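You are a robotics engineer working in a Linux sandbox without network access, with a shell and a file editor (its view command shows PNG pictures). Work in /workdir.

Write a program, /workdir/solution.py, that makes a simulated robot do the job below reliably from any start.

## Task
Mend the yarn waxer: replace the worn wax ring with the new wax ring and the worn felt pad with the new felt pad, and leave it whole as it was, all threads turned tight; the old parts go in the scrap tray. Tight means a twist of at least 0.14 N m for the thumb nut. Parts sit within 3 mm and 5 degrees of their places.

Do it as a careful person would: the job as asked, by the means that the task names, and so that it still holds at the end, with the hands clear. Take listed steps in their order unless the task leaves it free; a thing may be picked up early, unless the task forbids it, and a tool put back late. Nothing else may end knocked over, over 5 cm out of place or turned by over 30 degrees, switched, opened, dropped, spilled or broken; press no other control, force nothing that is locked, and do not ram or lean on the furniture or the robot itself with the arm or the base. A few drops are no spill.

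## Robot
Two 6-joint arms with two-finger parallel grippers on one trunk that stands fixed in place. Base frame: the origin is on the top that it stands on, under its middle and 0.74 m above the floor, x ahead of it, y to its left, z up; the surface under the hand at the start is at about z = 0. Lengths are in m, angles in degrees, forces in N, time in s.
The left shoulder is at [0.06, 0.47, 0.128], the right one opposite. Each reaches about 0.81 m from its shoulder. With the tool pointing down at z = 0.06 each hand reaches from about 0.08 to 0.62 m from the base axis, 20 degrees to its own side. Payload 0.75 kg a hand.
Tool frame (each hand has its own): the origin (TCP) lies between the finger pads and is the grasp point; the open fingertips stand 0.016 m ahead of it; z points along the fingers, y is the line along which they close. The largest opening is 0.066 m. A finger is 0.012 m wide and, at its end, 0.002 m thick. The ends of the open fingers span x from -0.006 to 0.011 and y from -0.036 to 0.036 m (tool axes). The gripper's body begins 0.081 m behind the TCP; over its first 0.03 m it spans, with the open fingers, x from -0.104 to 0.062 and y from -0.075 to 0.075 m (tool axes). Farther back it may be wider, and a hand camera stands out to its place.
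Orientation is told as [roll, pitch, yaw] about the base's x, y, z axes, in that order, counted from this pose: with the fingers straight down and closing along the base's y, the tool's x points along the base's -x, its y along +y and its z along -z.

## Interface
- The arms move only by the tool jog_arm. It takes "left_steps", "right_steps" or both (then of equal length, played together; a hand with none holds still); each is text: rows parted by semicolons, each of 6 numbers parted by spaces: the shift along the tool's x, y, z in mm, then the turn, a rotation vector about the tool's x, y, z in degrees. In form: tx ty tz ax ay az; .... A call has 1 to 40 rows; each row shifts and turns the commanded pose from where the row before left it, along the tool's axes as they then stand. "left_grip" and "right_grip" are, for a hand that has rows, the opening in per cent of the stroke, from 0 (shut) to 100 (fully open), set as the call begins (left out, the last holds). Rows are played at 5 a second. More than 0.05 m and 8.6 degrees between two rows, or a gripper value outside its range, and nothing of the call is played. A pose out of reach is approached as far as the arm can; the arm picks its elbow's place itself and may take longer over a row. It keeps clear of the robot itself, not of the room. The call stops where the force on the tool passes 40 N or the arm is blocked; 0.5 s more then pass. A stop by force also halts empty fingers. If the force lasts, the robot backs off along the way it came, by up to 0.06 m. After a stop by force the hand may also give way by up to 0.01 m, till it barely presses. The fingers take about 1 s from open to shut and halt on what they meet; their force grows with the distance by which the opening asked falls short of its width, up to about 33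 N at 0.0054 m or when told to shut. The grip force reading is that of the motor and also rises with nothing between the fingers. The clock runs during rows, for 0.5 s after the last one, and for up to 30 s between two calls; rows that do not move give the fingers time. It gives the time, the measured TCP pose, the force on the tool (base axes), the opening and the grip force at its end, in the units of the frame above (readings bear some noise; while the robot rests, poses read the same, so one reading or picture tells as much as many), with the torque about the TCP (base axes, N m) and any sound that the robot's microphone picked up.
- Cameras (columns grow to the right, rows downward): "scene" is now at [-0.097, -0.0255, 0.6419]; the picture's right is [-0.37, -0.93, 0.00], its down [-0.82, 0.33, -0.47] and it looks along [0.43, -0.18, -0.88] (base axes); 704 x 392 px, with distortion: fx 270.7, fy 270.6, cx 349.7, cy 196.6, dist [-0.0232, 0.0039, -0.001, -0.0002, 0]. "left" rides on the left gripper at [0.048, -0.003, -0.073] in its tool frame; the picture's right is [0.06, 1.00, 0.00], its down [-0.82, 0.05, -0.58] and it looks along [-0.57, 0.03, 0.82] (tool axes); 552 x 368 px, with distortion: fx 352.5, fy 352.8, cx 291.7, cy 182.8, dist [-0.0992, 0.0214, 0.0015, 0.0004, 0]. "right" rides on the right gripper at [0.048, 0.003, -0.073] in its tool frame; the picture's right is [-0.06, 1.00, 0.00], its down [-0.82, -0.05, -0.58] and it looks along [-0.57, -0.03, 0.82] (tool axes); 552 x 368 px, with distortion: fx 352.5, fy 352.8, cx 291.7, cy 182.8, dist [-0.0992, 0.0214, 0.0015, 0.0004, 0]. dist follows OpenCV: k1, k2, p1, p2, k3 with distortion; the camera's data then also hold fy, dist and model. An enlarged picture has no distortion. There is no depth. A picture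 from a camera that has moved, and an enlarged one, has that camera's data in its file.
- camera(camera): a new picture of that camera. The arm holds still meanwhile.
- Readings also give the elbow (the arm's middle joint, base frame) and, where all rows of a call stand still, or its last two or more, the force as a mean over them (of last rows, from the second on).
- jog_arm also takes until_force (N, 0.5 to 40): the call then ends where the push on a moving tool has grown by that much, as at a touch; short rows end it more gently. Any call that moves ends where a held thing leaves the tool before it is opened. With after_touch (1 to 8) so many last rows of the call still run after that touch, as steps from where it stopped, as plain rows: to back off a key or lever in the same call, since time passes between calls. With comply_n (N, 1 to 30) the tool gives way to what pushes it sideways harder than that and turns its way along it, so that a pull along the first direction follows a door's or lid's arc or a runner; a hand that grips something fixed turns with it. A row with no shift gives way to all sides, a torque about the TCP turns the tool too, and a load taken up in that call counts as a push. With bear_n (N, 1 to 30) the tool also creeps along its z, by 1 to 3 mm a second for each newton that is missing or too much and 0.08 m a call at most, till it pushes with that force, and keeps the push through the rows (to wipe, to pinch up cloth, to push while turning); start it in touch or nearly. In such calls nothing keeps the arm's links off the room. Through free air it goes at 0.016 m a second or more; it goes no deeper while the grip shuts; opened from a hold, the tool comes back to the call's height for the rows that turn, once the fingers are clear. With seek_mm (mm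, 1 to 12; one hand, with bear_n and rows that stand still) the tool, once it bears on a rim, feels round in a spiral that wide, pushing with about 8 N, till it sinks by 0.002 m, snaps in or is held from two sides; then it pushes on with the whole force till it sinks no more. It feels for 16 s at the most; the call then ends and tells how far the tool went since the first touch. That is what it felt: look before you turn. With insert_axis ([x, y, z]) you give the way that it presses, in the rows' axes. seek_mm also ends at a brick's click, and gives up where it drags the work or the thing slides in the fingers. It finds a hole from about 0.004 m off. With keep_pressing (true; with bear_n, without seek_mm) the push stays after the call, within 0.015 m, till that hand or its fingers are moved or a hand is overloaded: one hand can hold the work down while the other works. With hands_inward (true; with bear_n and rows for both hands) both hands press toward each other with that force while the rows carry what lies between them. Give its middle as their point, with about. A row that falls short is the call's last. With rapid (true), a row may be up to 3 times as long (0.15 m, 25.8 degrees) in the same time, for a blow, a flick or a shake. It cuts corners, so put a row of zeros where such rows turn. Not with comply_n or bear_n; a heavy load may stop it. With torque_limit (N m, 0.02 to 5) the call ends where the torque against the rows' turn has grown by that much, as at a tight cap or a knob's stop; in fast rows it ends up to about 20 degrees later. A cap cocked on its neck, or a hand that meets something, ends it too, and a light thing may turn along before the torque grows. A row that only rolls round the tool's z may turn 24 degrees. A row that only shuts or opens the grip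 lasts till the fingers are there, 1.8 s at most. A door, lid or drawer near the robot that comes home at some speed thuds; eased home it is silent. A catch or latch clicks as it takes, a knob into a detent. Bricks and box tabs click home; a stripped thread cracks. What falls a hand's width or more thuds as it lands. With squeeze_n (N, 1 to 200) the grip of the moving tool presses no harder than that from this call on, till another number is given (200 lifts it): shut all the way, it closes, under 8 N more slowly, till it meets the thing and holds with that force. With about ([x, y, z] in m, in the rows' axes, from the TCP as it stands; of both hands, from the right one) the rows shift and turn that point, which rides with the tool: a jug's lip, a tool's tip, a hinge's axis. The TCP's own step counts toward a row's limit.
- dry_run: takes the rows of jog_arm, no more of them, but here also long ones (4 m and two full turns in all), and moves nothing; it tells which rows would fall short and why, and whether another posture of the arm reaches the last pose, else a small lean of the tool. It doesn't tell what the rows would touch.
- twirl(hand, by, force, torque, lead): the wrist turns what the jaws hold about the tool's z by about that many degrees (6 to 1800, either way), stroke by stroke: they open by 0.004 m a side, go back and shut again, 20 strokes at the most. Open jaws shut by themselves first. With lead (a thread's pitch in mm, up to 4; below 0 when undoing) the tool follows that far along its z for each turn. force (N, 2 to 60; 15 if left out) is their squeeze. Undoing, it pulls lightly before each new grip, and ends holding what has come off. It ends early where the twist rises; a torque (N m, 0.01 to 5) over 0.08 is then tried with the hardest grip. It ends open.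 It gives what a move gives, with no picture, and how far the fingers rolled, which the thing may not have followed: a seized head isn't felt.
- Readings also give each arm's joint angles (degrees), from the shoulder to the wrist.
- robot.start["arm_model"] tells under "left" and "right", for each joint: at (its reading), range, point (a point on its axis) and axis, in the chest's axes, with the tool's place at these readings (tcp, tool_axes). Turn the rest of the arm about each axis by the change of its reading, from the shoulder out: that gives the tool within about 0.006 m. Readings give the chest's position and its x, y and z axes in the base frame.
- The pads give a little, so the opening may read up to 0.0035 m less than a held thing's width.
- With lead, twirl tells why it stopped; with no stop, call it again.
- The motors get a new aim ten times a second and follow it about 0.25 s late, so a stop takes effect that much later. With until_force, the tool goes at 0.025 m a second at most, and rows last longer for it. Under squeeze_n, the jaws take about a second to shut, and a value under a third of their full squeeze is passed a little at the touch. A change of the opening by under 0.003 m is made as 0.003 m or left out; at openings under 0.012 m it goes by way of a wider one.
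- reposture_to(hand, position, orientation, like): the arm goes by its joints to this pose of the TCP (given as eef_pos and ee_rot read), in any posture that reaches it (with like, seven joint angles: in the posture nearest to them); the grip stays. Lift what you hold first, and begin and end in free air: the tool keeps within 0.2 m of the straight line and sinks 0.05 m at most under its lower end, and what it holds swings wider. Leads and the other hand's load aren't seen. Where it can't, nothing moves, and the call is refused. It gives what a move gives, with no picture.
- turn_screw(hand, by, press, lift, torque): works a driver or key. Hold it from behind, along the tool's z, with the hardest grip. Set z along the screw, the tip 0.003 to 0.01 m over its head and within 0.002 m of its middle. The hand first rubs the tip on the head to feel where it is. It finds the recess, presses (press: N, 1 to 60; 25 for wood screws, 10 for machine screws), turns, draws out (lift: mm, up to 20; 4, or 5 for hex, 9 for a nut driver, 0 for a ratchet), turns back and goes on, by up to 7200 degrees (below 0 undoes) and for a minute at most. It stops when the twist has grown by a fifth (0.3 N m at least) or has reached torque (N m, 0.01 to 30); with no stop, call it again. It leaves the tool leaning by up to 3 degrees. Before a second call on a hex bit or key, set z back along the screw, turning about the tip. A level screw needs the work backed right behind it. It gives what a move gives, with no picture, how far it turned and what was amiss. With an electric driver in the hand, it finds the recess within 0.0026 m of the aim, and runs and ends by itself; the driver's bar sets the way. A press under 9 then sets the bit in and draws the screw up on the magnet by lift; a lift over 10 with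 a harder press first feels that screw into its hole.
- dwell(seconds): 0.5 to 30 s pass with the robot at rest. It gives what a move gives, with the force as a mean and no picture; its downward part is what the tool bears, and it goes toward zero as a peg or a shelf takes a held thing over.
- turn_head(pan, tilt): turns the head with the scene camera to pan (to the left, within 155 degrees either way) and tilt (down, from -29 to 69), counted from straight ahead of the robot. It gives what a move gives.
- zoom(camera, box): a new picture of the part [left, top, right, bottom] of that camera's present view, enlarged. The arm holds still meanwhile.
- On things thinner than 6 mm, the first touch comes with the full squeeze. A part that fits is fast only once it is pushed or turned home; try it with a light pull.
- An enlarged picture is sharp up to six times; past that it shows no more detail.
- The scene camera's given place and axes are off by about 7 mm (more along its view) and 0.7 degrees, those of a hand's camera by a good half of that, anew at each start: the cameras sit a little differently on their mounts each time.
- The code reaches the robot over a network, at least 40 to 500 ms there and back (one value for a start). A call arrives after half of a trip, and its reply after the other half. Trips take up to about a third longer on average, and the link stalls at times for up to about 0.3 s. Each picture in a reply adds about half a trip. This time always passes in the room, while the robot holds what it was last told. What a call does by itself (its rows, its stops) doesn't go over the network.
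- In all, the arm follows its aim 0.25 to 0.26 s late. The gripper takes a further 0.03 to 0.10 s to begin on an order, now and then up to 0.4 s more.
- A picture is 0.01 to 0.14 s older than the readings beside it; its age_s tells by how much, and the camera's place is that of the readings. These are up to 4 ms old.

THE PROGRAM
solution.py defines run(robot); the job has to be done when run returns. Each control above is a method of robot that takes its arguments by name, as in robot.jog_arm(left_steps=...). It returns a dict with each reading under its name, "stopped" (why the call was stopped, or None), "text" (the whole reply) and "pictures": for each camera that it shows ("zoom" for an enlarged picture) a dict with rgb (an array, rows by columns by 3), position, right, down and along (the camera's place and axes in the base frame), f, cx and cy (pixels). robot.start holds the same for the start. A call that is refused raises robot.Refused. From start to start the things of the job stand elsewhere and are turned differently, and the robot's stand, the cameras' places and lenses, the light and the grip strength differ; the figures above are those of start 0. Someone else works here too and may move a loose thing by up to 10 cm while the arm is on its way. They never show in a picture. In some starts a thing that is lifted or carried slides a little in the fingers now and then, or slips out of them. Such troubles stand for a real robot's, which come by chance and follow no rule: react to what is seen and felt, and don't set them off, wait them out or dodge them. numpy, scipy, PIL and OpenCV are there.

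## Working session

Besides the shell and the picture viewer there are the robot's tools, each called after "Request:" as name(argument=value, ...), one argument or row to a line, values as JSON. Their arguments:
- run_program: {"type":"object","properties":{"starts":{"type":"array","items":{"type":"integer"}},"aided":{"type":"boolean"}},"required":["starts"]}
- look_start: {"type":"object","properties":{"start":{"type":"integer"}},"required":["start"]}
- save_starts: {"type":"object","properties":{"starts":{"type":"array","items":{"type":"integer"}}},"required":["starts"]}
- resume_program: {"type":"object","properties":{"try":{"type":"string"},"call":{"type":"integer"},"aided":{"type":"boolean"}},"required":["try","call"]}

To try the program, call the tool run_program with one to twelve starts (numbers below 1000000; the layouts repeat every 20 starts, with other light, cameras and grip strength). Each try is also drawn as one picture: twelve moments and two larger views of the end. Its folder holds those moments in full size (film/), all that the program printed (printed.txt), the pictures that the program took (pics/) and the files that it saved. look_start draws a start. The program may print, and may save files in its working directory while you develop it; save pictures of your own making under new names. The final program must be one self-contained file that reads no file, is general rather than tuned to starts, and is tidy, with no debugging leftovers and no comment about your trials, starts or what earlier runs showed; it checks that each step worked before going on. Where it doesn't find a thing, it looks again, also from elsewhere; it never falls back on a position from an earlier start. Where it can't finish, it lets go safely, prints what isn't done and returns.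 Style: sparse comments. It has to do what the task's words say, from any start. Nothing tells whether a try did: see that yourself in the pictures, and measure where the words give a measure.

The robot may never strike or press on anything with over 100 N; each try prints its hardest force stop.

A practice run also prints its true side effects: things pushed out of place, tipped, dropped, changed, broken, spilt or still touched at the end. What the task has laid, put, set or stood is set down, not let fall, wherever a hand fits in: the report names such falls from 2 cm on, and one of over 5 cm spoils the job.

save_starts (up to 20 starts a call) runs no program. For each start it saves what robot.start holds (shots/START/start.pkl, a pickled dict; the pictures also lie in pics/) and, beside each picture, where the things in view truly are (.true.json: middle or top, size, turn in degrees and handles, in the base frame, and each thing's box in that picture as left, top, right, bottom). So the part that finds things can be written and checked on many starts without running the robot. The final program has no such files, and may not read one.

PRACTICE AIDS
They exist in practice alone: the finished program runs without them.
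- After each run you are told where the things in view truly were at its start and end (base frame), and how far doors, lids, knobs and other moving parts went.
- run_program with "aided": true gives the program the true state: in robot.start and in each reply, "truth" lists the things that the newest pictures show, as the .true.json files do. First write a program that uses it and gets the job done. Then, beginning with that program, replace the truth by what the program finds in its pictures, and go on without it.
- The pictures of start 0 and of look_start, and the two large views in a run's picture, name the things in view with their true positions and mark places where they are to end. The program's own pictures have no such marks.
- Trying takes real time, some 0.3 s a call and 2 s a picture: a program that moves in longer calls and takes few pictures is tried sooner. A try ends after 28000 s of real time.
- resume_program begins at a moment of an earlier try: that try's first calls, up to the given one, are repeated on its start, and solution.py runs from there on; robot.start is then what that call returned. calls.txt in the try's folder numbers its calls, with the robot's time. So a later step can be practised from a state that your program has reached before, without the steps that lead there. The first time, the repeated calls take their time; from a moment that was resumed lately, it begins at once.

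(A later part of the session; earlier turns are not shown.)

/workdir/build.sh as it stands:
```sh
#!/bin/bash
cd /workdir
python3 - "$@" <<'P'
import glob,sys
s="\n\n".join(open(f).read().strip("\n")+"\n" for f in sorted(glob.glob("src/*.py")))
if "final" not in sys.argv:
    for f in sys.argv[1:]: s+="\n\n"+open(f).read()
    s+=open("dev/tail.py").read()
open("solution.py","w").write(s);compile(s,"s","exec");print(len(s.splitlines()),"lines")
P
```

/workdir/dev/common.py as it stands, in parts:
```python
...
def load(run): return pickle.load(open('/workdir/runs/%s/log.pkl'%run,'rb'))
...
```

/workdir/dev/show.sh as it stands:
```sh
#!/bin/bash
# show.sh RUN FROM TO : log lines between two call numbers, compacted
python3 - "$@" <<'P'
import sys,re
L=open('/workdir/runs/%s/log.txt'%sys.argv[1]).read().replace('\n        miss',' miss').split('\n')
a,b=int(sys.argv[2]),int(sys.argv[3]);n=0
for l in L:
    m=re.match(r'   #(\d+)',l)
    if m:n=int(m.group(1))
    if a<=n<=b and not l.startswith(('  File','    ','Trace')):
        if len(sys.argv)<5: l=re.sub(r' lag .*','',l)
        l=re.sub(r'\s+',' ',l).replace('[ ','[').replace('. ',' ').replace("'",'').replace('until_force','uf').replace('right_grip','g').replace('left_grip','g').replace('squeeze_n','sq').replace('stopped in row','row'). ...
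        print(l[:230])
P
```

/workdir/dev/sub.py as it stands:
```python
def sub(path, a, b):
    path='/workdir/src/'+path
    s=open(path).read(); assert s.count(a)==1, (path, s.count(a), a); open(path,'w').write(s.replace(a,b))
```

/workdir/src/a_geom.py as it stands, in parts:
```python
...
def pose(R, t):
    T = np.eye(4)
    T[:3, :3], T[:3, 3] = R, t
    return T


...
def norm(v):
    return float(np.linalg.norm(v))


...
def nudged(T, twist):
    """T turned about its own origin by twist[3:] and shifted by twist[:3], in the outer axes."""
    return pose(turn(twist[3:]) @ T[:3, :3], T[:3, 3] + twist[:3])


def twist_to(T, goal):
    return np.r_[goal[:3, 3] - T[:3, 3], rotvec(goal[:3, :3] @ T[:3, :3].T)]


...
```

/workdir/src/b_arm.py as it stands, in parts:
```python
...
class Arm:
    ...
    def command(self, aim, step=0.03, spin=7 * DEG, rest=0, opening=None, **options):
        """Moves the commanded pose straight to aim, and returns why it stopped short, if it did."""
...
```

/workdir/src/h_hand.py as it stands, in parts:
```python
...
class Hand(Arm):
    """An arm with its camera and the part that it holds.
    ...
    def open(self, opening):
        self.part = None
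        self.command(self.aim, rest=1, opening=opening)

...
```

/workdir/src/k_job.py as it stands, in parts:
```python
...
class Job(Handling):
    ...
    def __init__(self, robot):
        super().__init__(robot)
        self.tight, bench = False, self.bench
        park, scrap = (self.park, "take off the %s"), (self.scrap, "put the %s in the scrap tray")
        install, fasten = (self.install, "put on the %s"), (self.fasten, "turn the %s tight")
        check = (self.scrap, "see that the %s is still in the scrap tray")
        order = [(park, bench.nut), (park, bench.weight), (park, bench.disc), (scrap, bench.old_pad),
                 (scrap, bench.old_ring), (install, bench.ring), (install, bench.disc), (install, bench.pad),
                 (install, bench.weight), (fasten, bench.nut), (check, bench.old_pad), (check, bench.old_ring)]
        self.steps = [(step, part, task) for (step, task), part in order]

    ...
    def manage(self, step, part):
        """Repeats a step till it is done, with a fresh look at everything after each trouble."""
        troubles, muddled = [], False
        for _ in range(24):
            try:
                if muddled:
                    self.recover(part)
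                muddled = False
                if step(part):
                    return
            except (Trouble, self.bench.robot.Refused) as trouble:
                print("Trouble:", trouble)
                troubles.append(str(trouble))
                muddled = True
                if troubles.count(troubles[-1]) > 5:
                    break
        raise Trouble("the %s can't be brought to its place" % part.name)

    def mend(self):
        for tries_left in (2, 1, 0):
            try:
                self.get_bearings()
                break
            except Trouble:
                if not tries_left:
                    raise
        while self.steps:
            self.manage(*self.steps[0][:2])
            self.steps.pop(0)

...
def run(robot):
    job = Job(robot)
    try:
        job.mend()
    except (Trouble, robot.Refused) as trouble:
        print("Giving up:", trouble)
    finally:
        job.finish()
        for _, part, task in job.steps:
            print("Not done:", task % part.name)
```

```bash
cd /workdir && python3 - <<'P'
exec(open('/workdir/dev/sub.py').read())
s=open('src/k_job.py').read()
s=s.replace('''        self.tight, bench = False, self.bench
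''','''        self.tight, bench = False, self.bench
        self.setbacks = Trouble, robot.Refused, ValueError  # The last is what a degenerate fit raises.
''')
s=s.replace('except (Trouble, self.bench.robot.Refused) as trouble','except self.setbacks as trouble')
s=s.replace('''            except Trouble:
                if not tries_left''','''            except self.setbacks:
                if not tries_left''')
s=s.replace('except (Trouble, robot.Refused) as trouble','except job.setbacks as trouble')
open('src/k_job.py','w').write(s)
P
cat > dev/drop.py <<'P'
_go = Hand.go
_DROP = {}
def _go2(self, goal, **k):
    if not _DROP:
        _DROP["name"] = ["worn wax ring", "thumb nut", "worn wax ring", "new wax ring"][int(round(self.robot.start["left_eef_pos"][1] * 1e4)) % 4]
    if self.part and self.part.name == _DROP["name"] and self.pose[2, 3] > 0.14 and norm((goal - self.pose)[:2, 3]) > 0.07:
        _go(self, nudged(self.pose, 0.55 * twist_to(self.pose, goal)))
        print("TEST DROP", _DROP["name"], np.round(self.pose[:3, 3], 3)); _DROP["name"] = None
        self.command(self.aim, rest=2, opening=0.06); self.command(self.aim, rest=3, opening=0)
    return _go(self, goal, **k)
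Hand.go = _go2
P
grep -n setbacks src/k_job.py; ./build.sh dev/drop.py
```

```text
15:        self.setbacks = Trouble, robot.Refused, ValueError  # The last is what a degenerate fit raises.
322:            except self.setbacks as trouble:
335:            except self.setbacks:
354:                except self.setbacks as trouble:
362:    except job.setbacks as trouble:
1817 lines
```

Request:
run_program(
  starts=[75,76,77,78,79,80,81,82],
  aided=true,
)

```text
start 75: the program ran to its end; ended at 974 s after 590 calls; force stops 0; side effects: none; picture: runs/049_start75/film.png
truly, at the start (base frame, m): yarn waxer middle [0.186, -0.174, 0.054], turned -129.0 degrees; porcelain disc middle [0.186, -0.174, 0.039], turned -129.0 degrees; wax ring middle [0.185, 0.125, 0.02], turned 125.0 degrees; porcelain disc middle [0.186, -0.174, 0.064], turned -129.0 degrees; felt pad middle [0.242, 0.077, 0.017], turned 106.0 degrees; brass weight middle [0.186, -0.174, 0.086], turned -129.0 degrees; thumb nut middle [0.186, -0.174, 0.105], turned -129.0 degrees; scrap tray top [0.234, -0.452, 0.004], turned -80.0 degrees; scrap tray middle [0.234, -0.452, 0.011], turned -80.0 degrees; leaflet middle [0.501, -0.214, 0.133], turned -87.0 degrees
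truly, at the end (base frame, m): yarn waxer middle [0.185, -0.179, 0.054], turned -129.0 degrees; porcelain disc middle [0.185, -0.178, 0.039], turned -130.0 degrees; porcelain disc middle [0.185, -0.179, 0.064], turned -143.0 degrees; felt pad middle [0.185, -0.179, 0.073], turned 89.0 degrees; brass weight middle [0.185, -0.179, 0.086], turned -136.0 degrees; thumb nut middle [0.185, -0.179, 0.105], turned -36.0 degrees; worn wax ring middle [0.231, -0.419, 0.012], turned -164.0 degrees; worn felt pad middle [0.251, -0.465, 0.009], turned 129.0 degrees; scrap tray top [0.237, -0.448, 0.004], turned -80.0 degrees; scrap tray middle [0.237, -0.448, 0.011], turned -80.0 degrees; leaflet middle [0.501, -0.214, 0.133], turned -87.0 degrees; waxer parts board middle [0.225, 0.107, 0.006], turned -97.0 degrees
TEST DROP worn wax ring [ 0.2 -0.2  0.2]
Trouble: the worn wax ring slipped out of the fingers

start 76: the program ran to its end; ended at 855 s after 586 calls; force stops 0; side effects: none; picture: runs/049_start76/film.png
truly, at the start (base frame, m): yarn waxer middle [0.152, -0.166, 0.054], turned -49.0 degrees; porcelain disc middle [0.152, -0.166, 0.039], turned -49.0 degrees; wax ring middle [0.198, 0.061, 0.02], turned -143.0 degrees; porcelain disc middle [0.152, -0.166, 0.064], turned -49.0 degrees; felt pad middle [0.218, 0.138, 0.017], turned 62.0 degrees; brass weight middle [0.152, -0.166, 0.086], turned -49.0 degrees; thumb nut middle [0.152, -0.166, 0.105], turned -49.0 degrees; scrap tray top [0.274, -0.406, 0.004], turned -75.0 degrees; scrap tray middle [0.274, -0.406, 0.011], turned -75.0 degrees; leaflet middle [0.481, -0.125, 0.133], turned -92.0 degrees; waxer parts board middle [0.245, 0.105, 0.006], turned -90.0 degrees
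truly, at the end (base frame, m): yarn waxer middle [0.152, -0.166, 0.054], turned -49.0 degrees; porcelain disc middle [0.152, -0.166, 0.039], turned -49.0 degrees; porcelain disc middle [0.152, -0.166, 0.064], turned -51.0 degrees; felt pad middle [0.152, -0.166, 0.073], turned 103.0 degrees; brass weight middle [0.152, -0.166, 0.086], turned -42.0 degrees; thumb nut middle [0.152, -0.166, 0.105], turned -110.0 degrees; worn wax ring middle [0.292, -0.422, 0.012], turned -132.0 degrees; worn felt pad middle [0.263, -0.381, 0.009], turned -39.0 degrees; scrap tray top [0.275, -0.401, 0.004], turned -75.0 degrees; scrap tray middle [0.275, -0.401, 0.011], turned -75.0 degrees; leaflet middle [0.481, -0.125, 0.133], turned -92.0 degrees; waxer parts board middle [0.245, 0.105, 0.006], turned -90.0 degrees
TEST DROP worn wax ring [ 0.2 -0.3  0.2]
Trouble: the worn wax ring slipped out of the fingers
Trouble: the worn wax ring isn't where it was

start 77: the program ran to its end; ended at 871 s after 588 calls; force stops 0; side effects: none; picture: runs/049_start77/film.png
truly, at the start (base frame, m): yarn waxer middle [0.183, -0.05, 0.054], turned -112.0 degrees; porcelain disc middle [0.183, -0.05, 0.039], turned -112.0 degrees; wax ring middle [0.279, 0.25, 0.02], turned 46.0 degrees; porcelain disc middle [0.183, -0.05, 0.064], turned -112.0 degrees; felt pad middle [0.234, 0.184, 0.017], turned -154.0 degrees; brass weight middle [0.183, -0.05, 0.086], turned -112.0 degrees; thumb nut middle [0.183, -0.05, 0.105], turned -112.0 degrees; scrap tray top [0.278, -0.347, 0.004], turned -76.0 degrees; waxer parts board middle [0.297, 0.226, 0.006], turned -93.0 degrees; leaflet middle [0.546, -0.078, 0.133], turned -84.0 degrees; scrap tray middle [0.278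, -0.347, 0.011], turned -76.0 degrees
truly, at the end (base frame, m): yarn waxer middle [0.182, -0.051, 0.054], turned -112.0 degrees; porcelain disc middle [0.182, -0.051, 0.039], turned -111.0 degrees; wax ring middle [0.182, -0.051, 0.052], turned 58.0 degrees; porcelain disc middle [0.182, -0.052, 0.064], turned -92.0 degrees; felt pad middle [0.182, -0.052, 0.073], turned -38.0 degrees; brass weight middle [0.182, -0.052, 0.086], turned -83.0 degrees; thumb nut middle [0.182, -0.051, 0.105], turned -110.0 degrees; worn wax ring middle [0.269, -0.377, 0.012], turned -132.0 degrees; worn felt pad middle [0.272, -0.329, 0.009], turned -122.0 degrees; scrap tray top [0.282, -0.351, 0.004], turned -76.0 degrees; scrap tray middle [0.282, -0.351, 0.011], turned -76.0 degrees; waxer parts board middle [0.297, 0.226, 0.006], turned -93.0 degrees
TEST DROP thumb nut [ 0.2 -0.1  0.2]
Trouble: the thumb nut slipped out of the fingers
Trouble: the new wax ring isn't where it was

start 78: the program ran to its end; ended at 846 s after 584 calls; force stops 0; side effects: none; picture: runs/049_start78/film.png
truly, at the start (base frame, m): yarn waxer middle [0.313, -0.077, 0.054], turned -69.0 degrees; porcelain disc middle [0.313, -0.077, 0.039], turned -69.0 degrees; wax ring middle [0.179, 0.185, 0.02], turned -3.0 degrees; porcelain disc middle [0.313, -0.077, 0.064], turned -69.0 degrees; felt pad middle [0.267, 0.162, 0.017], turned 24.0 degrees; brass weight middle [0.313, -0.077, 0.086], turned -69.0 degrees; thumb nut middle [0.313, -0.077, 0.105], turned -69.0 degrees; worn wax ring middle [0.313, -0.077, 0.052], turned -69.0 degrees; worn felt pad middle [0.313, -0.077, 0.073], turned -69.0 degrees; scrap tray top [0.34, -0.308, 0.004], turned -105.0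 degrees; waxer parts board middle [0.28, 0.185, 0.006], turned -103.0 degrees; scrap tray middle [0.34, -0.308, 0.011], turned -105.0 degrees; leaflet middle [0.56, -0.059, 0.133], turned -93.0 degrees
truly, at the end (base frame, m): yarn waxer middle [0.313, -0.076, 0.054], turned -69.0 degrees; porcelain disc middle [0.313, -0.076, 0.039], turned -66.0 degrees; porcelain disc middle [0.313, -0.077, 0.064], turned -75.0 degrees; felt pad middle [0.313, -0.076, 0.073], turned -12.0 degrees; brass weight middle [0.313, -0.077, 0.086], turned -55.0 degrees; thumb nut middle [0.313, -0.076, 0.105], turned 27.0 degrees; worn wax ring middle [0.349, -0.284, 0.012], turned -162.0 degrees; worn felt pad middle [0.327, -0.336, 0.009], turned -79.0 degrees; scrap tray top [0.34, -0.308, 0.004], turned -105.0 degrees; scrap tray middle [0.34, -0.308, 0.011], turned -105.0 degrees; waxer parts board middle [0.28, 0.185, 0.006], turned -103.0 degrees
TEST DROP worn wax ring [ 0.3 -0.2  0.2]
Trouble: the worn wax ring slipped out of the fingers

start 79: the program ran to its end; ended at 798 s after 407 calls; force stops 0; side effects: waxer worn wax was dropped, not set down; picture: runs/049_start79/film.png
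truly, at the start (base frame, m): yarn waxer middle [0.191, -0.03, 0.054], turned -108.0 degrees; porcelain disc middle [0.191, -0.03, 0.039], turned -108.0 degrees; wax ring middle [0.361, 0.245, 0.02], turned 115.0 degrees; porcelain disc middle [0.191, -0.03, 0.064], turned -108.0 degrees; felt pad middle [0.259, 0.236, 0.017], turned -105.0 degrees; brass weight middle [0.191, -0.03, 0.086], turned -108.0 degrees; thumb nut middle [0.191, -0.03, 0.105], turned -108.0 degrees; worn felt pad middle [0.191, -0.03, 0.073], turned -108.0 degrees; scrap tray top [0.334, -0.295, 0.004], turned -97.0 degrees; waxer parts board middle [0.294, 0.239, 0.006], turned -88.0 degrees; leaflet middle [0.541, -0.104, 0.133], turned -88.0 degrees; scrap tray middle [0.334, -0.295, 0.011], turned -97.0 degrees
truly, at the end (base frame, m): yarn waxer middle [0.19, -0.032, 0.054], turned -108.0 degrees; porcelain disc middle [0.19, -0.032, 0.04], turned -108.0 degrees; wax ring middle [0.361, 0.245, 0.02], turned 115.0 degrees; porcelain disc middle [0.141, -0.191, 0.005], turned -106.0 degrees; felt pad middle [0.259, 0.236, 0.017], turned -105.0 degrees; brass weight middle [0.313, -0.071, 0.008], turned -120.0 degrees; thumb nut middle [0.281, -0.113, 0.01], turned -15.0 degrees; worn wax ring middle [0.219, -0.207, 0.008], turned -128.0 degrees; worn felt pad middle [0.333, -0.275, 0.009], turned -120.0 degrees; scrap tray top [0.334, -0.295, 0.004], turned -97.0 degrees; scrap tray middle [0.334, -0.295, 0.011], turned -97.0 degrees; waxer parts board middle [0.294, 0.239, 0.006], turned -88.0 degrees
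TEST DROP worn wax ring [ 0.2 -0.2  0.2]
Trouble: the worn wax ring slipped out of the fingers
Trouble: the worn wax ring isn't where it was
Trouble: the worn wax ring isn't where it was
Trouble: the worn wax ring isn't where it was
Trouble: the worn wax ring isn't where it was
Trouble: the worn wax ring isn't where it was
Trouble: the worn wax ring isn't where it was
Giving up: the worn wax ring can't be brought to its place
Not done: put the worn wax ring in the scrap tray
Not done: put on the new wax ring
Not done: put on the porcelain disc
Not done: put on the new felt pad
Not done: put on the brass weight
Not done: turn the thumb nut tight
Not done: see that the worn felt pad is still in the scrap tray
Not done: see that the worn wax ring is still in the scrap tray

start 80: the program ran to its end; ended at 910 s after 569 calls; force stops 0; side effects: waxer nut is still touched; picture: runs/049_start80/film.png
truly, at the start (base frame, m): yarn waxer middle [0.233, -0.053, 0.054], turned -66.0 degrees; porcelain disc middle [0.233, -0.053, 0.039], turned -66.0 degrees; wax ring middle [0.263, 0.159, 0.02], turned 143.0 degrees; porcelain disc middle [0.233, -0.053, 0.064], turned -66.0 degrees; felt pad middle [0.18, 0.205, 0.017], turned -45.0 degrees; brass weight middle [0.233, -0.053, 0.086], turned -66.0 degrees; thumb nut middle [0.233, -0.053, 0.105], turned -66.0 degrees; worn felt pad middle [0.233, -0.053, 0.073], turned -66.0 degrees; scrap tray top [0.344, -0.312, 0.004], turned -83.0 degrees; waxer parts board middle [0.288, 0.201, 0.006], turned -84.0 degrees; scrap tray middle [0.344, -0.312, 0.011], turned -83.0 degrees; leaflet middle [0.552, -0.024, 0.133], turned -87.0 degrees
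truly, at the end (base frame, m): yarn waxer middle [0.231, -0.056, 0.054], turned -66.0 degrees; porcelain disc middle [0.231, -0.056, 0.039], turned -66.0 degrees; wax ring middle [0.231, -0.057, 0.052], turned 89.0 degrees; porcelain disc middle [0.231, -0.057, 0.064], turned -51.0 degrees; felt pad middle [0.231, -0.056, 0.073], turned -51.0 degrees; brass weight middle [0.231, -0.057, 0.086], turned 16.0 degrees; thumb nut middle [0.071, 0.048, 0.167], turned 178.0 degrees; worn wax ring middle [0.333, -0.338, 0.012], turned -90.0 degrees; worn felt pad middle [0.339, -0.289, 0.009], turned -72.0 degrees; scrap tray top [0.344, -0.312, 0.004], turned -83.0 degrees; waxer parts board middle [0.288, 0.201, 0.006], turned -84.0 degrees
TEST DROP thumb nut [ 0.2 -0.1  0.2]
Trouble: the thumb nut slipped out of the fingers
Trouble: the place for the thumb nut isn't clear
Trouble: the place for the thumb nut isn't clear
Trouble: the place for the thumb nut isn't clear
Trouble: the waxer and the tray can't be seen
Trouble: the waxer and the tray can't be seen
Trouble: the waxer and the tray can't be seen
Trouble: the waxer and the tray can't be seen
Trouble: the place for the thumb nut isn't clear
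Trouble: the place for the thumb nut isn't clear
Trouble: the place for the thumb nut isn't clear
Giving up: the thumb nut can't be brought to its place
Trouble: the place for the thumb nut isn't clear
Trouble: the place for the thumb nut isn't clear
Trouble: the place for the thumb nut isn't clear
Not done: turn the thumb nut tight
Not done: see that the worn felt pad is still in the scrap tray
Not done: see that the worn wax ring is still in the scrap tray

start 81: the program ran to its end; ended at 1196 s after 594 calls; force stops 0; side effects: none; picture: runs/049_start81/film.png
truly, at the start (base frame, m): yarn waxer middle [0.156, -0.09, 0.054], turned -99.0 degrees; porcelain disc middle [0.156, -0.09, 0.039], turned -99.0 degrees; wax ring middle [0.133, 0.153, 0.02], turned -90.0 degrees; porcelain disc middle [0.156, -0.09, 0.064], turned -99.0 degrees; felt pad middle [0.214, 0.185, 0.017], turned -132.0 degrees; brass weight middle [0.156, -0.09, 0.086], turned -99.0 degrees; thumb nut middle [0.156, -0.09, 0.105], turned -99.0 degrees; scrap tray top [0.218, -0.331, 0.004], turned -60.0 degrees; leaflet middle [0.502, -0.117, 0.133], turned -92.0 degrees; scrap tray middle [0.218, -0.331, 0.011], turned -60.0 degrees; waxer parts board middle [0.229, 0.171, 0.006], turned -101.0 degrees
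truly, at the end (base frame, m): yarn waxer middle [0.156, -0.091, 0.054], turned -99.0 degrees; porcelain disc middle [0.156, -0.091, 0.039], turned -98.0 degrees; porcelain disc middle [0.156, -0.091, 0.064], turned -90.0 degrees; felt pad middle [0.156, -0.092, 0.073], turned -37.0 degrees; brass weight middle [0.156, -0.092, 0.086], turned -82.0 degrees; thumb nut middle [0.156, -0.091, 0.105], turned -162.0 degrees; worn wax ring middle [0.228, -0.35, 0.012], turned -121.0 degrees; worn felt pad middle [0.205, -0.313, 0.009], turned -68.0 degrees; scrap tray top [0.224, -0.329, 0.004], turned -60.0 degrees; scrap tray middle [0.224, -0.329, 0.011], turned -60.0 degrees; waxer parts board middle [0.229, 0.171, 0.006], turned -101.0 degrees; leaflet middle [0.502, -0.117, 0.133], turned -92.0 degrees
TEST DROP worn wax ring [ 0.1 -0.2  0.2]
Trouble: the worn wax ring slipped out of the fingers
Trouble: the new felt pad isn't where it was

start 82: the program ran to its end; ended at 1190 s after 630 calls; force stops 0; side effects: none; picture: runs/049_start82/film.png
truly, at the start (base frame, m): yarn waxer middle [0.306, -0.087, 0.054], turned -93.0 degrees; porcelain disc middle [0.306, -0.087, 0.039], turned -93.0 degrees; wax ring middle [0.266, 0.207, 0.02], turned -88.0 degrees; porcelain disc middle [0.306, -0.087, 0.064], turned -93.0 degrees; felt pad middle [0.197, 0.245, 0.017], turned 179.0 degrees; brass weight middle [0.306, -0.087, 0.086], turned -93.0 degrees; thumb nut middle [0.306, -0.087, 0.105], turned -93.0 degrees; worn wax ring middle [0.306, -0.087, 0.052], turned -93.0 degrees; worn felt pad middle [0.306, -0.087, 0.073], turned -93.0 degrees; scrap tray top [0.284, -0.337, 0.004], turned -95.0 degrees; leaflet middle [0.518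, -0.153, 0.133], turned -100.0 degrees; scrap tray middle [0.284, -0.337, 0.011], turned -95.0 degrees; waxer parts board middle [0.272, 0.242, 0.006], turned -98.0 degrees
truly, at the end (base frame, m): yarn waxer middle [0.306, -0.088, 0.054], turned -93.0 degrees; porcelain disc middle [0.306, -0.088, 0.039], turned -93.0 degrees; porcelain disc middle [0.306, -0.088, 0.064], turned -106.0 degrees; felt pad middle [0.306, -0.088, 0.073], turned 125.0 degrees; brass weight middle [0.306, -0.088, 0.086], turned -101.0 degrees; thumb nut middle [0.306, -0.088, 0.105], turned -143.0 degrees; worn wax ring middle [0.264, -0.364, 0.012], turned 65.0 degrees; worn felt pad middle [0.282, -0.317, 0.009], turned -99.0 degrees; scrap tray top [0.284, -0.338, 0.004], turned -95.0 degrees; scrap tray middle [0.284, -0.338, 0.011], turned -95.0 degrees; waxer parts board middle [0.272, 0.242, 0.006], turned -98.0 degrees; leaflet middle [0.518, -0.153, 0.133], turned -100.0 degrees
TEST DROP worn wax ring [ 0.2 -0.3  0.2]
Trouble: the worn wax ring slipped out of the fingers
Trouble: the worn wax ring isn't where it was
Trouble: the worn wax ring isn't where it was
Trouble: the worn wax ring isn't where it was
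Trouble: the new felt pad isn't where it was
```

```bash
cd /workdir && grep TROUBLE runs/049_start80/log.txt | head -5; n=$(grep -m1 -o "TROUBLE the place.*#[0-9]*" runs/049_start80/log.txt | grep -o '[0-9]*$'); dev/show.sh 049_start80 $((n-24)) $((n+12)) | cut -c1-165
```

```text
TROUBLE the thumb nut slipped out of the fingers (after #103)
TROUBLE the place for the thumb nut isn't clear (after #427)
TROUBLE the place for the thumb nut isn't clear (after #440)
TROUBLE the place for the thumb nut isn't clear (after #462)
TROUBLE the waxer and the tray can't be seen (after #476)
 #403 r [1.7 -2.3 -42.9 0.1 0 0.4] p [240.3 -59.8 151.9] F [-0.2 0.5 -3.5] tz 0.00 w 46.2/0.1 miss [0.1 0.9 0.7]
install brass weight (after #403)
height_seen brass weight (after #403)
look_at_waxer right (after #403)
 #404 r [76.5 2 4.5 0.2 -0.5 -0.5] {g: 100.0} p [212.2 -128.2 156.8] F [2.1 5.4 1.1] tz -0.03 w 66.1/0.0 miss [1.3 -0.6 1.2]
 #405 camera {camera: right}
 waxer[405] True share 0.97 [231.8 -53.2 -0 ] tilt 0.01 -true [0.8 2.8]
 find[405] find_on_spindle brass weight 10 score 0.66 at [231.8 -53.3 77.2] moved [0 -0.1 -0.7] tilt 1 -true [0.7 3.7 -0.8]
fasten thumb nut (after #405)
start_nut (after #405)
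fetch thumb nut (after #405)
pick right thumb nut (after #405)
 #406 r [117.4 49.4 -25.8 -0.1 -40.1 -8.1] {g: 100.0} p [124.3 -229.2 154 ] F [-0.5 3.6 2.4] tz -0.06 w 66.1/0.1 miss [1.4 -0.6 4.9]
 #407 r [70.5 18.1 85.6 -1.3 1.8 -1.9] {uf: 20} p [114.1 -230.1 43.6] F [-0.7 1.8 0.3] tz -0.08 w 66.1/0.1 miss [-8.3 -2.6 -2.8]
 #408 camera {camera: right}
 find[408] identify thumb nut 3 score 0.57 at [136.6 -177.4 -2.5] moved [3.9 -4.5 -2.5] tilt 1 -true [3.6 -3.5 -3 ]
 find[408] identify thumb nut 67 score 0.88 at [136.8 -176.8 18.7] moved [4.1 -7.1 15.9] tilt 178 -true [3.9 -2.5 -0.8]
close_on right thumb nut (after #408)
 #409 r [-26.4 -10.6 23.2 -2.2 -4.1 3.4] {g: 69.59} p [125.3 -214 39.5] F [-1.5 -2.9 -0.4] tz -0.14 w 45.8/0.0 miss [-10.6 -11.1 -1.3]
 #410 camera {camera: right}
 find[410] measure thumb nut 1 score 0.73 at [136.5 -176.5 18.6] moved [-0.3 0.3 -0.1] tilt 178 -true [3.6 -2.3 -0.9]
 #411 r [-11 -9.7 11.5 1 -1.9 1.7] {uf: 12} p [137.2 -200.7 38.9] F [-1.8 -3 -0.2] tz -0.08 w 45.8/0.1 miss [2.1 -7.7 0.9]
 #412 r [-2.9 2.8 20.8 -0.8 -1.1 0.1] {uf: 12} p [139.9 -186.2 24.8] F [-0.6 -3.7 1.8] tz 0.01 w 45.8/0.1 miss [4.7 -7.9 1.3]
 #413 r [-3.1 3.7 5.7 -0.6 -0.4 -0.4] {uf: 12} p [139.1 -180.1 21.8] F [-1 -3.9 2.3] tz -0.01 w 45.8/0.2 miss [3.6 -5.1 2.1]
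 #414 r [-0.9 0.6 0.2 -0.1 -0.1 -0.4] p [139.3 -177.9 22.1] F [-0.5 -3.1 3.5] tz -0.01 w 45.8/0.0 miss [4 -2.9 2.3]
 #415 r [-0.1 0.7 0 -0.1 -0 -0.1] p [138.2 -177.6 21.7] F [0.5 -3.1 3.7] tz 0.05 w 45.8/0.0 miss [2.9 -2.6 1.9]
 #416 r [-0.2 -1.2 0 0.1 -0 0.2] p [137.4 -177.1 22 ] F [-2.5 -3.4 0 ] tz -0.05 w 45.8/0.0 miss [2.2 -2.1 2.2]
 #417 r [0 0 0 0 0 0.] {sq: 200, g: 0.0} p [138 -176.3 22.3] F [-0.6 -1.8 -0.2] tz -0.03 w 28.3/26.9 
 #418 r [-19.9 -9.8 -20.5 2.6 -0.5 -0.5] p [146.6 -179.4 47.7] F [-2 0.6 -2.7] tz -0.02 w 28.3/27.2 miss [4.1 -1.2 6.1]
 #419 camera {camera: right}
 find[419] measure_hold thumb nut 15 score 0.78 at [142.8 -176.5 43.8] moved [0.7 2.2 -1.3] tilt 177 -true [3.2 -0.3 -1.7]
 find[419] measure_hold thumb nut 1 score 0.76 at [142.7 -176.9 44.1] moved [0.5 1.7 -1.1] tilt 177 -true [3.1 -0.7 -1.4]
set_down right (after #419)
 #420 r [-41.2 -22.9 -82.8 4.3 9.6 0.5] p [148.3 -180.9 50.7] F [-1.1 0.5 -1.6] tz -0.02 w 28.3/26.9 miss [2.5 -0.1 -104.1]
 #421 r [20.4 -28.4 -24.7 -3.4 66 -65.9] p [147.3 -181.1 51.3] F [-1.1 0.7 -1.1] tz -0.11 w 28.3/26.7 miss [-39.2 21.5 -102.6]
 #422 r [-93.4 1.6 72.9 1.4 3 -5.3] p [174.8 -64.5 60.6] F [-0.5 -4.4 0.6] tz 0.11 w 28.3/26.9 miss [-10.2 142.8 9.3]
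 #423 camera {camera: right}
 find[423] measure_hold thumb nut 15 score 0.85 at [170.8 -55.3 62.8] moved [0 0.2 -0.1] tilt 173 -true [3 0.5 -0.7]
 find[423] measure_hold thumb nut 1 score 0.85 at [170.8 -55.3 62.8] moved [0 0.1 -0.1] tilt 173 -true [3 0.5 -0.6]
 #424 r [-14.6 1.6 19.3 0.1 0.3 -0.2] {uf: 10} p [179 -42 54.3] F [0.1 -4.6 0.9] tz 0.07 w 28.3/27.0 miss [-5.9 165.4 24.1]
 #425 r [-7 -0.5 7.3 0.1 0 -0.1] {uf: 10} p [180 -31.5 52.5] F [-1.5 -5.3 0.1] tz 0.15 w 28.3/27.3 miss [-4.9 175.9 32.4]
 #426 r [-8 -0.8 9.1 0 0 0 ] {uf: 10} p [183.8 -20.3 50.7] F [-2.1 -5.6 0.8] tz 0.12 w 28.3/27.2 miss [-0.9 187.2 42.8]
 #427 r [-7.2 -0.4 7.1 0.1 0 -0.1] {uf: 10} p [185.9 -10.1 49.5] F [-0.7 -6.2 0.2] tz 0.13 w 28.3/27.1 miss [1.3 197.5 51.7]
TROUBLE the place for the thumb nut isnt clear (after #427)
recover thumb nut (after #427)
survey (after #427)
 #428 r [-146.2 -87.9 -134.2 7.5 -69.2 61.2] p [213 -62.5 117.3] F [0.4 5.8 -2.4] tz 0.13 w 28.3/26.5 miss [32.3 -61.5 -39.8]
 #429 r [171.2 -386.7 -159.2 12.6 40.6 78 ] p [215 -73 115.3] F [1.6 3.4 -2.9] tz 0.01 w 28.3/26.8 miss [-83.3 394.2 -96.8]
 #430 zoom {camera: scene, box: [93, 81, 619, 315]}
 #431 zoom {camera: scene, box: [287, 144, 427, 255]}
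 waxer[431] True share 0.97 [232 -53.2 -0 ] tilt 0.00 -true [1 2.8]
 survey True [500 137.5] [287.5 205 ]
fasten thumb nut (after #431)
start_nut (after #431)
fetch thumb nut (after #431)
set_down right (after #431)
 #432 r [-46.7 351.5 138.4 -37.3 -68.5 -41.3] p [67.9 10.7 132 ] F [0 -4.1 2.5] tz -0.04 w 28.3/27.4 miss [-139.9 86.4 -26 ]
 #433 r [43.4 142.8 -1 -28.2 69.2 -53.6] p [65.8 11.7 132.9] F [1.3 -3 2.5] tz 0.03 w 28.3/26.5 miss [-2.6 86.4 -12.1]
 #434 r [54.1 49.6 -7.1 26.8 36.4 -65.5] p [66.2 11.7 132.8] F [0.4 -2.7 1.8] tz 0.04 w 28.3/27.0 miss [-2.7 171.6 -25.2]
 #435 r [-86 -1.9 39.8 -0.1 -2.2 -1.2] {uf: 20} p [61.3 34.6 187.2] F [-0.7 0.3 -6 ] tz -0.03 w 28.3/26.5 miss [-8.8 194.5 126.6]
 #436 camera {camera: right}
 find[436] measure_hold thumb nut 15 score 0.81 at [68.3 39.2 186.3] moved [-0 0.1 0.1] tilt 125 -true [4.7 0.7 -4.1]
 find[436] measure_hold thumb nut 1 score 0.80 at [68.3 39.3 186.4] moved [0 0.2 0.1] tilt 125 -true [4.8 0.8 -4 ]
 #437 r [-16.8 0.7 20.5 -1.5 0.8 -0.9] {uf: 10} p [61.3 34.6 187.8] F [-0.6 -0.9 -5.2] tz 0.00 w 28.3/26.4 miss [-8.8 194.3 147.8]
 #438 r [-7.9 -0.3 6.2 0.1 -0.3 -0.2] {uf: 10} p [61.3 34.7 188.1] F [0.6 0.7 -5.2] tz -0.02 w 28.3/26.8 miss [-8.8 194.4 158.1]
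 #439 r [-9.5 -0.2 11.3 -0.3 0.3 -0.3] {uf: 10} p [61.3 34.8 188.8] F [0.7 -0.3 -5 ] tz 0.01 w 28.3/26.6 miss [-8.8 194.5 170.8]
```

```bash
cd /workdir && awk '/TROUBLE the worn wax ring slipped/{f=1} f' runs/049_start79/log.txt | grep -E 'TROUBLE|identify' | awk '/TROUBLE/{print; n++; next} n<=2' | sed -E 's/ +/ /g; s/identify worn wax ring//; s/moved \[[^]]*\]//' | cut -c1-110 | head -50
```

```text
TROUBLE the worn wax ring slipped out of the fingers (after #220)
 find[225]  3 score 0.64 at [ 223.5 -207.6 3. ]  tilt 0 -true [ 4.6 -0.6 3. ]
 find[225]  66 score 0.66 at [ 225.6 -208.4 0.4]  tilt 5 -true [ 5.9 -1.3 0.3]
 find[226]  3 score 0.10 at [656.6 150.8 -5. ]  tilt 0 -true [437.6 357.7 -5. ]
 find[226]  66 score 0.31 at [648.5 149.3 11.3]  tilt 39 -true [434.5 356.3 9.6]
 find[227]  3 score 0.04 at [656.6 216.1 -4.7]  tilt 0 -true [437.6 423.1 -4.7]
 find[227]  66 score 0.15 at [650.5 213.2 10.2]  tilt 39 -true [436.5 420.2 8.5]
 find[228]  3 score 0.01 at [647.3 313.8 3. ]  tilt 0 -true [428.4 520.8 3. ]
 find[228]  66 score 0.09 at [649.2 307.6 10.9]  tilt 39 -true [435.2 514.6 9.2]
 find[229]  3 score 0.03 at [511.6 119.5 4.7]  tilt 0 -true [292.6 326.4 4.7]
 find[229]  66 score 0.24 at [513.4 110.7 14.2]  tilt 87 -true [293.2 325.6 6.7]
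 find[231]  3 score 0.69 at [ 225.8 -207.3 -1.5]  tilt 1 -true [ 6.7 -0.3 -1.5]
 find[231]  66 score 0.70 at [ 226.4 -206.5 -2.3]  tilt 3 -true [ 7.1 0.2 -2.3]
 find[231]  6 score 0.10 at [ 259.2 -332.8 6.2]  tilt 0 -true [ 40.2 -125.8 6.2]
 find[231]  66 score 0.24 at [ 250. -325.1 12.6]  tilt 63 -true [ 38.1 -118.6 8.2]
 find[231]  6 score 0.09 at [ 269.9 -243.9 4.9]  tilt 0 -true [ 50.9 -36.9 4.9]
 find[231]  66 score 0.27 at [ 269.5 -244.1 10.2]  tilt 41 -true [ 55.4 -38.9 8.2]
 find[231]  3 score 0.17 at [420.7 -4.8 -3.3]  tilt 0 -true [201.7 202.1 -3.3]
 find[231]  66 score 0.30 at [418.9 -10. 4.8]  tilt 32 -true [204.2 197.2 3.6]
 find[231]  6 score 0.10 at [ 334.5 -187.6 -4.6]  tilt 0 -true [115.5 19.4 -4.6]
 find[231]  66 score 0.23 at [ 333.8 -212.9 9.3]  tilt 62 -true [115.4 1.2 5. ]
 find[234]  3 score 0.39 at [ 226.4 -207.8 -0.8]  tilt 1 -true [ 7.3 -0.8 -0.8]
 find[234]  66 score 0.46 at [ 232.4 -201.1 5.2]  tilt 41 -true [10. 2. 3.2]
TROUBLE the worn wax ring isn't where it was (after #234)
 find[239]  3 score 0.60 at [ 223.5 -207.2 3.4]  tilt 0 -true [ 4.6 -0.2 3.4]
 find[239]  66 score 0.51 at [ 225.4 -208.4 -1.4]  tilt 1 -true [ 6.6 -1.5 -1.4]
 find[240]  3 score 0.10 at [650.7 150.1 -0.2]  tilt 0 -true [431.7 357.1 -0.2]
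 find[240]  66 score 0.35 at [648.2 130.5 8.4]  tilt 87 -true [428.1 345.4 0.9]
 find[241]  3 score 0.03 at [647.5 221.2 2.7]  tilt 1 -true [428.6 428.2 2.7]
 find[241]  66 score 0.14 at [648.7 218.5 11.6]  tilt 39 -true [434.7 425.5 9.8]
 find[242]  3 score 0.01 at [656.5 317.8 -4.8]  tilt 0 -true [437.5 524.8 -4.8]
 find[242]  66 score 0.09 at [645.8 312.8 13.7]  tilt 39 -true [431.8 519.8 11.9]
 find[243]  3 score 0.00 at [657.6 260.6 -5.5]  tilt 1 -true [438.7 467.5 -5.5]
 find[243]  66 score 0.10 at [650.7 258.9 9.8]  tilt 39 -true [436.7 465.9 8. ]
 find[245]  3 score 0.74 at [ 224.7 -208.4 0.9]  tilt 1 -true [ 5.6 -1.5 0.9]
 find[245]  66 score 0.76 at [ 225.6 -207.2 -0.7]  tilt 3 -true [ 6.3 -0.5 -0.8]
 find[245]  6 score 0.09 at [ 265.2 -329.8 -4.5]  tilt 0 -true [ 46.2 -122.9 -4.5]
 find[245]  66 score 0.29 at [ 258.2 -324.3 2.8]  tilt 64 -true [ 46.3 -117.9 -1.6]
 find[245]  6 score 0.11 at [ 276.3 -241.5 -5.8]  tilt 0 -true [ 57.3 -34.5 -5.8]
 find[245]  66 score 0.30 at [ 266.7 -247.2 23.1]  tilt 59 -true [ 54.5 -41. 19.2]
 find[245]  3 score 0.14 at [417.8 3.9 -0.9]  tilt 0 -true [198.8 210.9 -0.9]
 find[245]  66 score 0.30 at [424.4 7.7 -1.8]  tilt 29 -true [209.2 213.8 -2.8]
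 find[245]  6 score 0.10 at [ 334.3 -187.4 -4.9]  tilt 0 -true [115.3 19.5 -4.9]
 find[245]  66 score 0.25 at [ 328.9 -212. 9. ]  tilt 62 -true [110.8 2. 4.8]
 find[247]  3 score 0.72 at [ 225.3 -209.1 0.5]  tilt 1 -true [ 6.2 -2.1 0.5]
 find[247]  66 score 0.70 at [ 226.1 -207.7 -1. ]  tilt 3 -true [ 6.9 -1.1 -1. ]
 find[247]  6 score 0.10 at [ 260.4 -333.3 3.3]  tilt 0 -true [ 41.4 -126.3 3.3]
 find[247]  66 score 0.26 at [ 243.6 -327. 21.3]  tilt 66 -true [ 31.9 -120.7 16.6]
 find[247]  6 score 0.12 at [ 273.4 -248.3 -1. ]  tilt 0 -true [ 54.4 -41.3 -1. ]
 find[247]  66 score 0.27 at [ 270.8 -246.3 17.3]  tilt 59 -true [ 58.6 -40.1 13.5]
```

```bash
cd /workdir && ls runs/049_start80; grep -E '^ *(406|420|421) ' runs/049_start80/calls.txt | cut -c1-200; python3 - <<'P'
import pickle,numpy as np
np.set_printoptions(precision=0,suppress=True,linewidth=200)
C=pickle.load(open('/workdir/runs/049_start80/cmds.pkl','rb'))
for n,side,q0,a0,a1,q1,k,r,F,p in C:
    if n in (404,406,407,409,411,412,417,418,420,421,422,428,429,432): print(n,'aim',np.degrees(a1),'got',np.degrees(q1),r)
st=pickle.load(open('/workdir/shots/0/start.pkl','rb'))
print(st['arm_model']['right']['range']); print(st['arm_model']['right']['at'])
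P
```

```text
calls.txt
cmds.pkl
film
film.png
log.pkl
log.txt
pics
printed.txt
solution.py
406 714.9 s jog_arm
420 737.4 s jog_arm
421 738.5 s jog_arm
404 aim [68.  4. 98. -3. 79.  1.] got [68.  6. 96. -3. 80.  1.] None
406 aim [ 83. -44. 149. -16.  38.  16.] got [ 82. -43. 148. -14.  38.  13.] None
407 aim [ 85. -24. 164. -64.  10.  67.] got [ 84. -25. 163. -53.  11.  55.] None
409 aim [  76.  -16.  160. -164.    6.  163.] got [ 79. -20. 161. -88.   4.  88.] None
411 aim [  74.  -12.  159. -174.   10.  173.] got [  77.  -16.  160. -142.    6.  142.] None
412 aim [  74.   -5.  157. -179.   16.  179.] got [  76.   -9.  159. -168.   11.  167.] None
417 aim [  74.   -3.  156. -180.   17.  179.] got [  76.   -6.  158. -174.   14.  172.] None
418 aim [  74.  -11.  155. -164.    9.  163.] got [  76.  -14.  156. -140.    6.  138.] None
420 aim [ 74. -30. 142. -13.  33.  11.] got [  76.  -15.  156. -124.    6.  122.] None
421 aim [ 83.   4. 105. -30. 100. -47.] got [  76.  -15.  156. -113.    5.  110.] None
422 aim [ 87.  17. 114. -30.  84. -38.] got [ 78.   4. 130. -43.  11.  36.] None
428 aim [ 80.   5. 108. -13.  32.   5.] got [  73.    0.  139. -162.   26.  175.] None
429 aim [  3. -18. 113.  -1.  91.  -2.] got [  72.   -1.  141. -161.   26.  176.] None
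432 aim [  70.  -11.  135. -145.   19.  158.] got [  96.   21.  135. -162.   72.  165.] None
[[-175.0, 175.0], [-104.0, 70.0], [0.0, 0.0], [2.0, 178.0], [-175.0, 175.0], [-105.0, 126.0], [-175.0, 175.0]]
[39.9, 4.18, 0.0, 82.45, 0.04, 94.12, 39.61]
```

```bash
cd /workdir && grep -E '#420 r' runs/049_start80/log.txt | cut -c1-90; cat > solution.py <<'P'
import numpy as np
def run(robot):
    row = np.array([-41.2, -22.9, -82.8, 4.3, 9.6, 0.5]) / 5
    r = robot.jog_arm(right_steps="; ".join([" ".join("%.3f" % v for v in row)] * 5))
    print([k for k in r if not k.startswith(("left", "right"))]); print(r["text"][:420]); print(r["right_eef_pos"], r["right_joint angles"])
    for i in range(2):
        r = robot.jog_arm(right_steps="; ".join(["0 0 0 0 0 0"] * 8))
        print(r["text"][:160].replace("\n", " | ")); print(r["right_eef_pos"], r["right_joint angles"])
    try:
        r = robot.reposture_to(hand="right", position=[0.3, -0.47, 0.21], orientation=[0, 0, 0], like=[0, -15, 0, 110, 0, 90, 0])
        print(r["text"][:300]); print(r["right_eef_pos"], r["right_joint angles"])
    except robot.Refused as e:
        print("refused", e)
P
```

```text
   #420 r [-41.2 -22.9 -82.8   4.3   9.6   0.5]  p [ 148.3 -180.9   50.7] F [-1.1  0.5 -1.
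```

Request:
resume_program(
  try="runs/049_start80",
  call=419,
  aided=true,
)

```text
start 80: the program ran to its end; ended at 742 s after 4 calls; force stops 0; side effects: waxer nut is still touched; picture: runs/050_start80/film.png
truly, at the start (base frame, m): yarn waxer middle [0.233, -0.053, 0.054], turned -66.0 degrees; porcelain disc middle [0.233, -0.053, 0.039], turned -66.0 degrees; wax ring middle [0.263, 0.159, 0.02], turned 143.0 degrees; porcelain disc middle [0.233, -0.053, 0.064], turned -66.0 degrees; felt pad middle [0.18, 0.205, 0.017], turned -45.0 degrees; brass weight middle [0.233, -0.053, 0.086], turned -66.0 degrees; thumb nut middle [0.233, -0.053, 0.105], turned -66.0 degrees; worn felt pad middle [0.233, -0.053, 0.073], turned -66.0 degrees; scrap tray top [0.344, -0.312, 0.004], turned -83.0 degrees; waxer parts board middle [0.288, 0.201, 0.006], turned -84.0 degrees; scrap tray middle [0.344, -0.312, 0.011], turned -83.0 degrees; leaflet middle [0.552, -0.024, 0.133], turned -87.0 degrees
truly, at the end (base frame, m): yarn waxer middle [0.231, -0.056, 0.054], turned -66.0 degrees; porcelain disc middle [0.231, -0.056, 0.039], turned -67.0 degrees; wax ring middle [0.231, -0.057, 0.052], turned 89.0 degrees; porcelain disc middle [0.231, -0.057, 0.064], turned -52.0 degrees; felt pad middle [0.231, -0.056, 0.073], turned -65.0 degrees; brass weight middle [0.231, -0.057, 0.086], turned -67.0 degrees; thumb nut middle [0.141, -0.175, 0.041], turned 180.0 degrees; worn wax ring middle [0.333, -0.338, 0.012], turned -90.0 degrees; worn felt pad middle [0.339, -0.289, 0.009], turned -72.0 degrees; scrap tray top [0.344, -0.312, 0.004], turned -83.0 degrees; scrap tray middle [0.344, -0.312, 0.011], turned -83.0 degrees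; waxer parts board middle [0.288, 0.201, 0.006], turned -84.0 degrees; leaflet middle [0.552, -0.024, 0.133], turned -87.0 degrees
['stopped', 'text', 'clock', 'chest position', 'chest axes', 'head pan, tilt', 'truth', 'pictures']
clock: 736.6
left_eef_pos: [0.3088, 0.4652, 0.2093]
left_ee_rot: [1.4, -1.9, -5.4]
left_ft_force: [-0.2, 0.5, 0.7]
left_wrist_torque: [0.0, -0.02, 0.0]
left_gripper_width: 0.0434
left_gripper_force: 0.0
left_joint angles: [2.2, -22.0, 0.0, 115.7, -1.3, 84.4, -3.1]
left_elbow: [0.003, 0.472, 0.428]
right_eef_pos: [0.1488, -0.1813, 0.0509]
right_ee_rot: [-6.8, -41.7, 78.9]
right_ft_force: [-2.3, 0.2, -0.5]
right_wrist_
[0.1488, -0.1813, 0.0509] [76.3, -14.7, 0.0, 156.1, -122.2, 6.0, 120.3]
clock: 739.1 | left_eef_pos: [0.3088, 0.4652, 0.2093] | left_ee_rot: [1.4, -1.9, -5.4] | left_ft_force: [0.5, -0.5, 0.3] | left_mean force: [-0.14, -0.23, -0.09] | left_w
[0.1485, -0.1806, 0.0516] [76.3, -14.8, 0.0, 156.0, -120.9, 5.9, 119.4]
clock: 741.6 | left_eef_pos: [0.3088, 0.4652, 0.2093] | left_ee_rot: [1.4, -1.9, -5.4] | left_ft_force: [-0.2, 0.0, -0.7] | left_mean force: [-0.28, 0.08, 0.0] | left_wri
[0.1485, -0.1801, 0.0521] [76.3, -14.9, 0.0, 155.9, -120.9, 5.9, 119.4]
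refused it found no way there; nothing moved
```

```bash
cd /workdir && cat > solution.py <<'P'
import numpy as np
def run(robot):
    def jog(row, n):
        r = robot.jog_arm(right_steps="; ".join([" ".join("%.3f" % (v / n) for v in row)] * n))
        print([l[:330] for l in r["text"].split("\n") if not l.startswith(("left_", "right_", "chest", "head"))], r["right_eef_pos"], r["right_joint angles"])
    jog([-41.2, -22.9, -82.8, 4.3, 9.6, 0.5], 5)
    jog([-41.2, -22.9, -82.8, 4.3, 9.6, 0.5], 30)
    jog([0, 0, 0, 0, 30, 0], 20)
P
```

```text
(no output)
```

Request:
resume_program(
  try="runs/049_start80",
  call=419,
  aided=true,
)

```text
start 80: the program ran to its end; ended at 749 s after 3 calls; force stops 0; side effects: waxer nut is still touched; picture: runs/051_start80/film.png
truly, at the start (base frame, m): yarn waxer middle [0.233, -0.053, 0.054], turned -66.0 degrees; porcelain disc middle [0.233, -0.053, 0.039], turned -66.0 degrees; wax ring middle [0.263, 0.159, 0.02], turned 143.0 degrees; porcelain disc middle [0.233, -0.053, 0.064], turned -66.0 degrees; felt pad middle [0.18, 0.205, 0.017], turned -45.0 degrees; brass weight middle [0.233, -0.053, 0.086], turned -66.0 degrees; thumb nut middle [0.233, -0.053, 0.105], turned -66.0 degrees; worn felt pad middle [0.233, -0.053, 0.073], turned -66.0 degrees; scrap tray top [0.344, -0.312, 0.004], turned -83.0 degrees; waxer parts board middle [0.288, 0.201, 0.006], turned -84.0 degrees; scrap tray middle [0.344, -0.312, 0.011], turned -83.0 degrees; leaflet middle [0.552, -0.024, 0.133], turned -87.0 degrees
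truly, at the end (base frame, m): yarn waxer middle [0.231, -0.056, 0.054], turned -66.0 degrees; porcelain disc middle [0.231, -0.056, 0.039], turned -67.0 degrees; wax ring middle [0.231, -0.057, 0.052], turned 89.0 degrees; porcelain disc middle [0.231, -0.057, 0.064], turned -52.0 degrees; felt pad middle [0.231, -0.056, 0.073], turned -65.0 degrees; brass weight middle [0.231, -0.057, 0.086], turned -67.0 degrees; thumb nut middle [0.144, -0.2, 0.139], turned 174.0 degrees; worn felt pad middle [0.339, -0.289, 0.009], turned -72.0 degrees; scrap tray middle [0.344, -0.312, 0.011], turned -83.0 degrees; waxer parts board middle [0.288, 0.201, 0.006], turned -84.0 degrees; leaflet middle [0.552, -0.024, 0.133], turned -87.0 degrees
['clock: 736.6', "right hand out of reach, approached as far as the arm can: row 1 (row 1: the arm can't take that pose from this posture; short by 0.015 m and 2.0 degrees)", "right joints allow a turn about the tool's z of: [60.0, -300.0]"] [0.1488, -0.1813, 0.0509] [76.3, -14.7, 0.0, 156.1, -122.2, 6.0, 120.3]
['clock: 743.5', "right joints allow a turn about the tool's z of: [160.0, -180.0]"] [0.1551, -0.2011, 0.1436] [77.1, -30.8, 0.0, 141.5, -15.4, 38.1, 12.9]
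['clock: 748.4', "right joints allow a turn about the tool's z of: [160.0, -180.0]"] [0.1551, -0.2017, 0.1489] [76.0, -13.8, 0.0, 120.6, -8.3, 70.5, 7.0]
```

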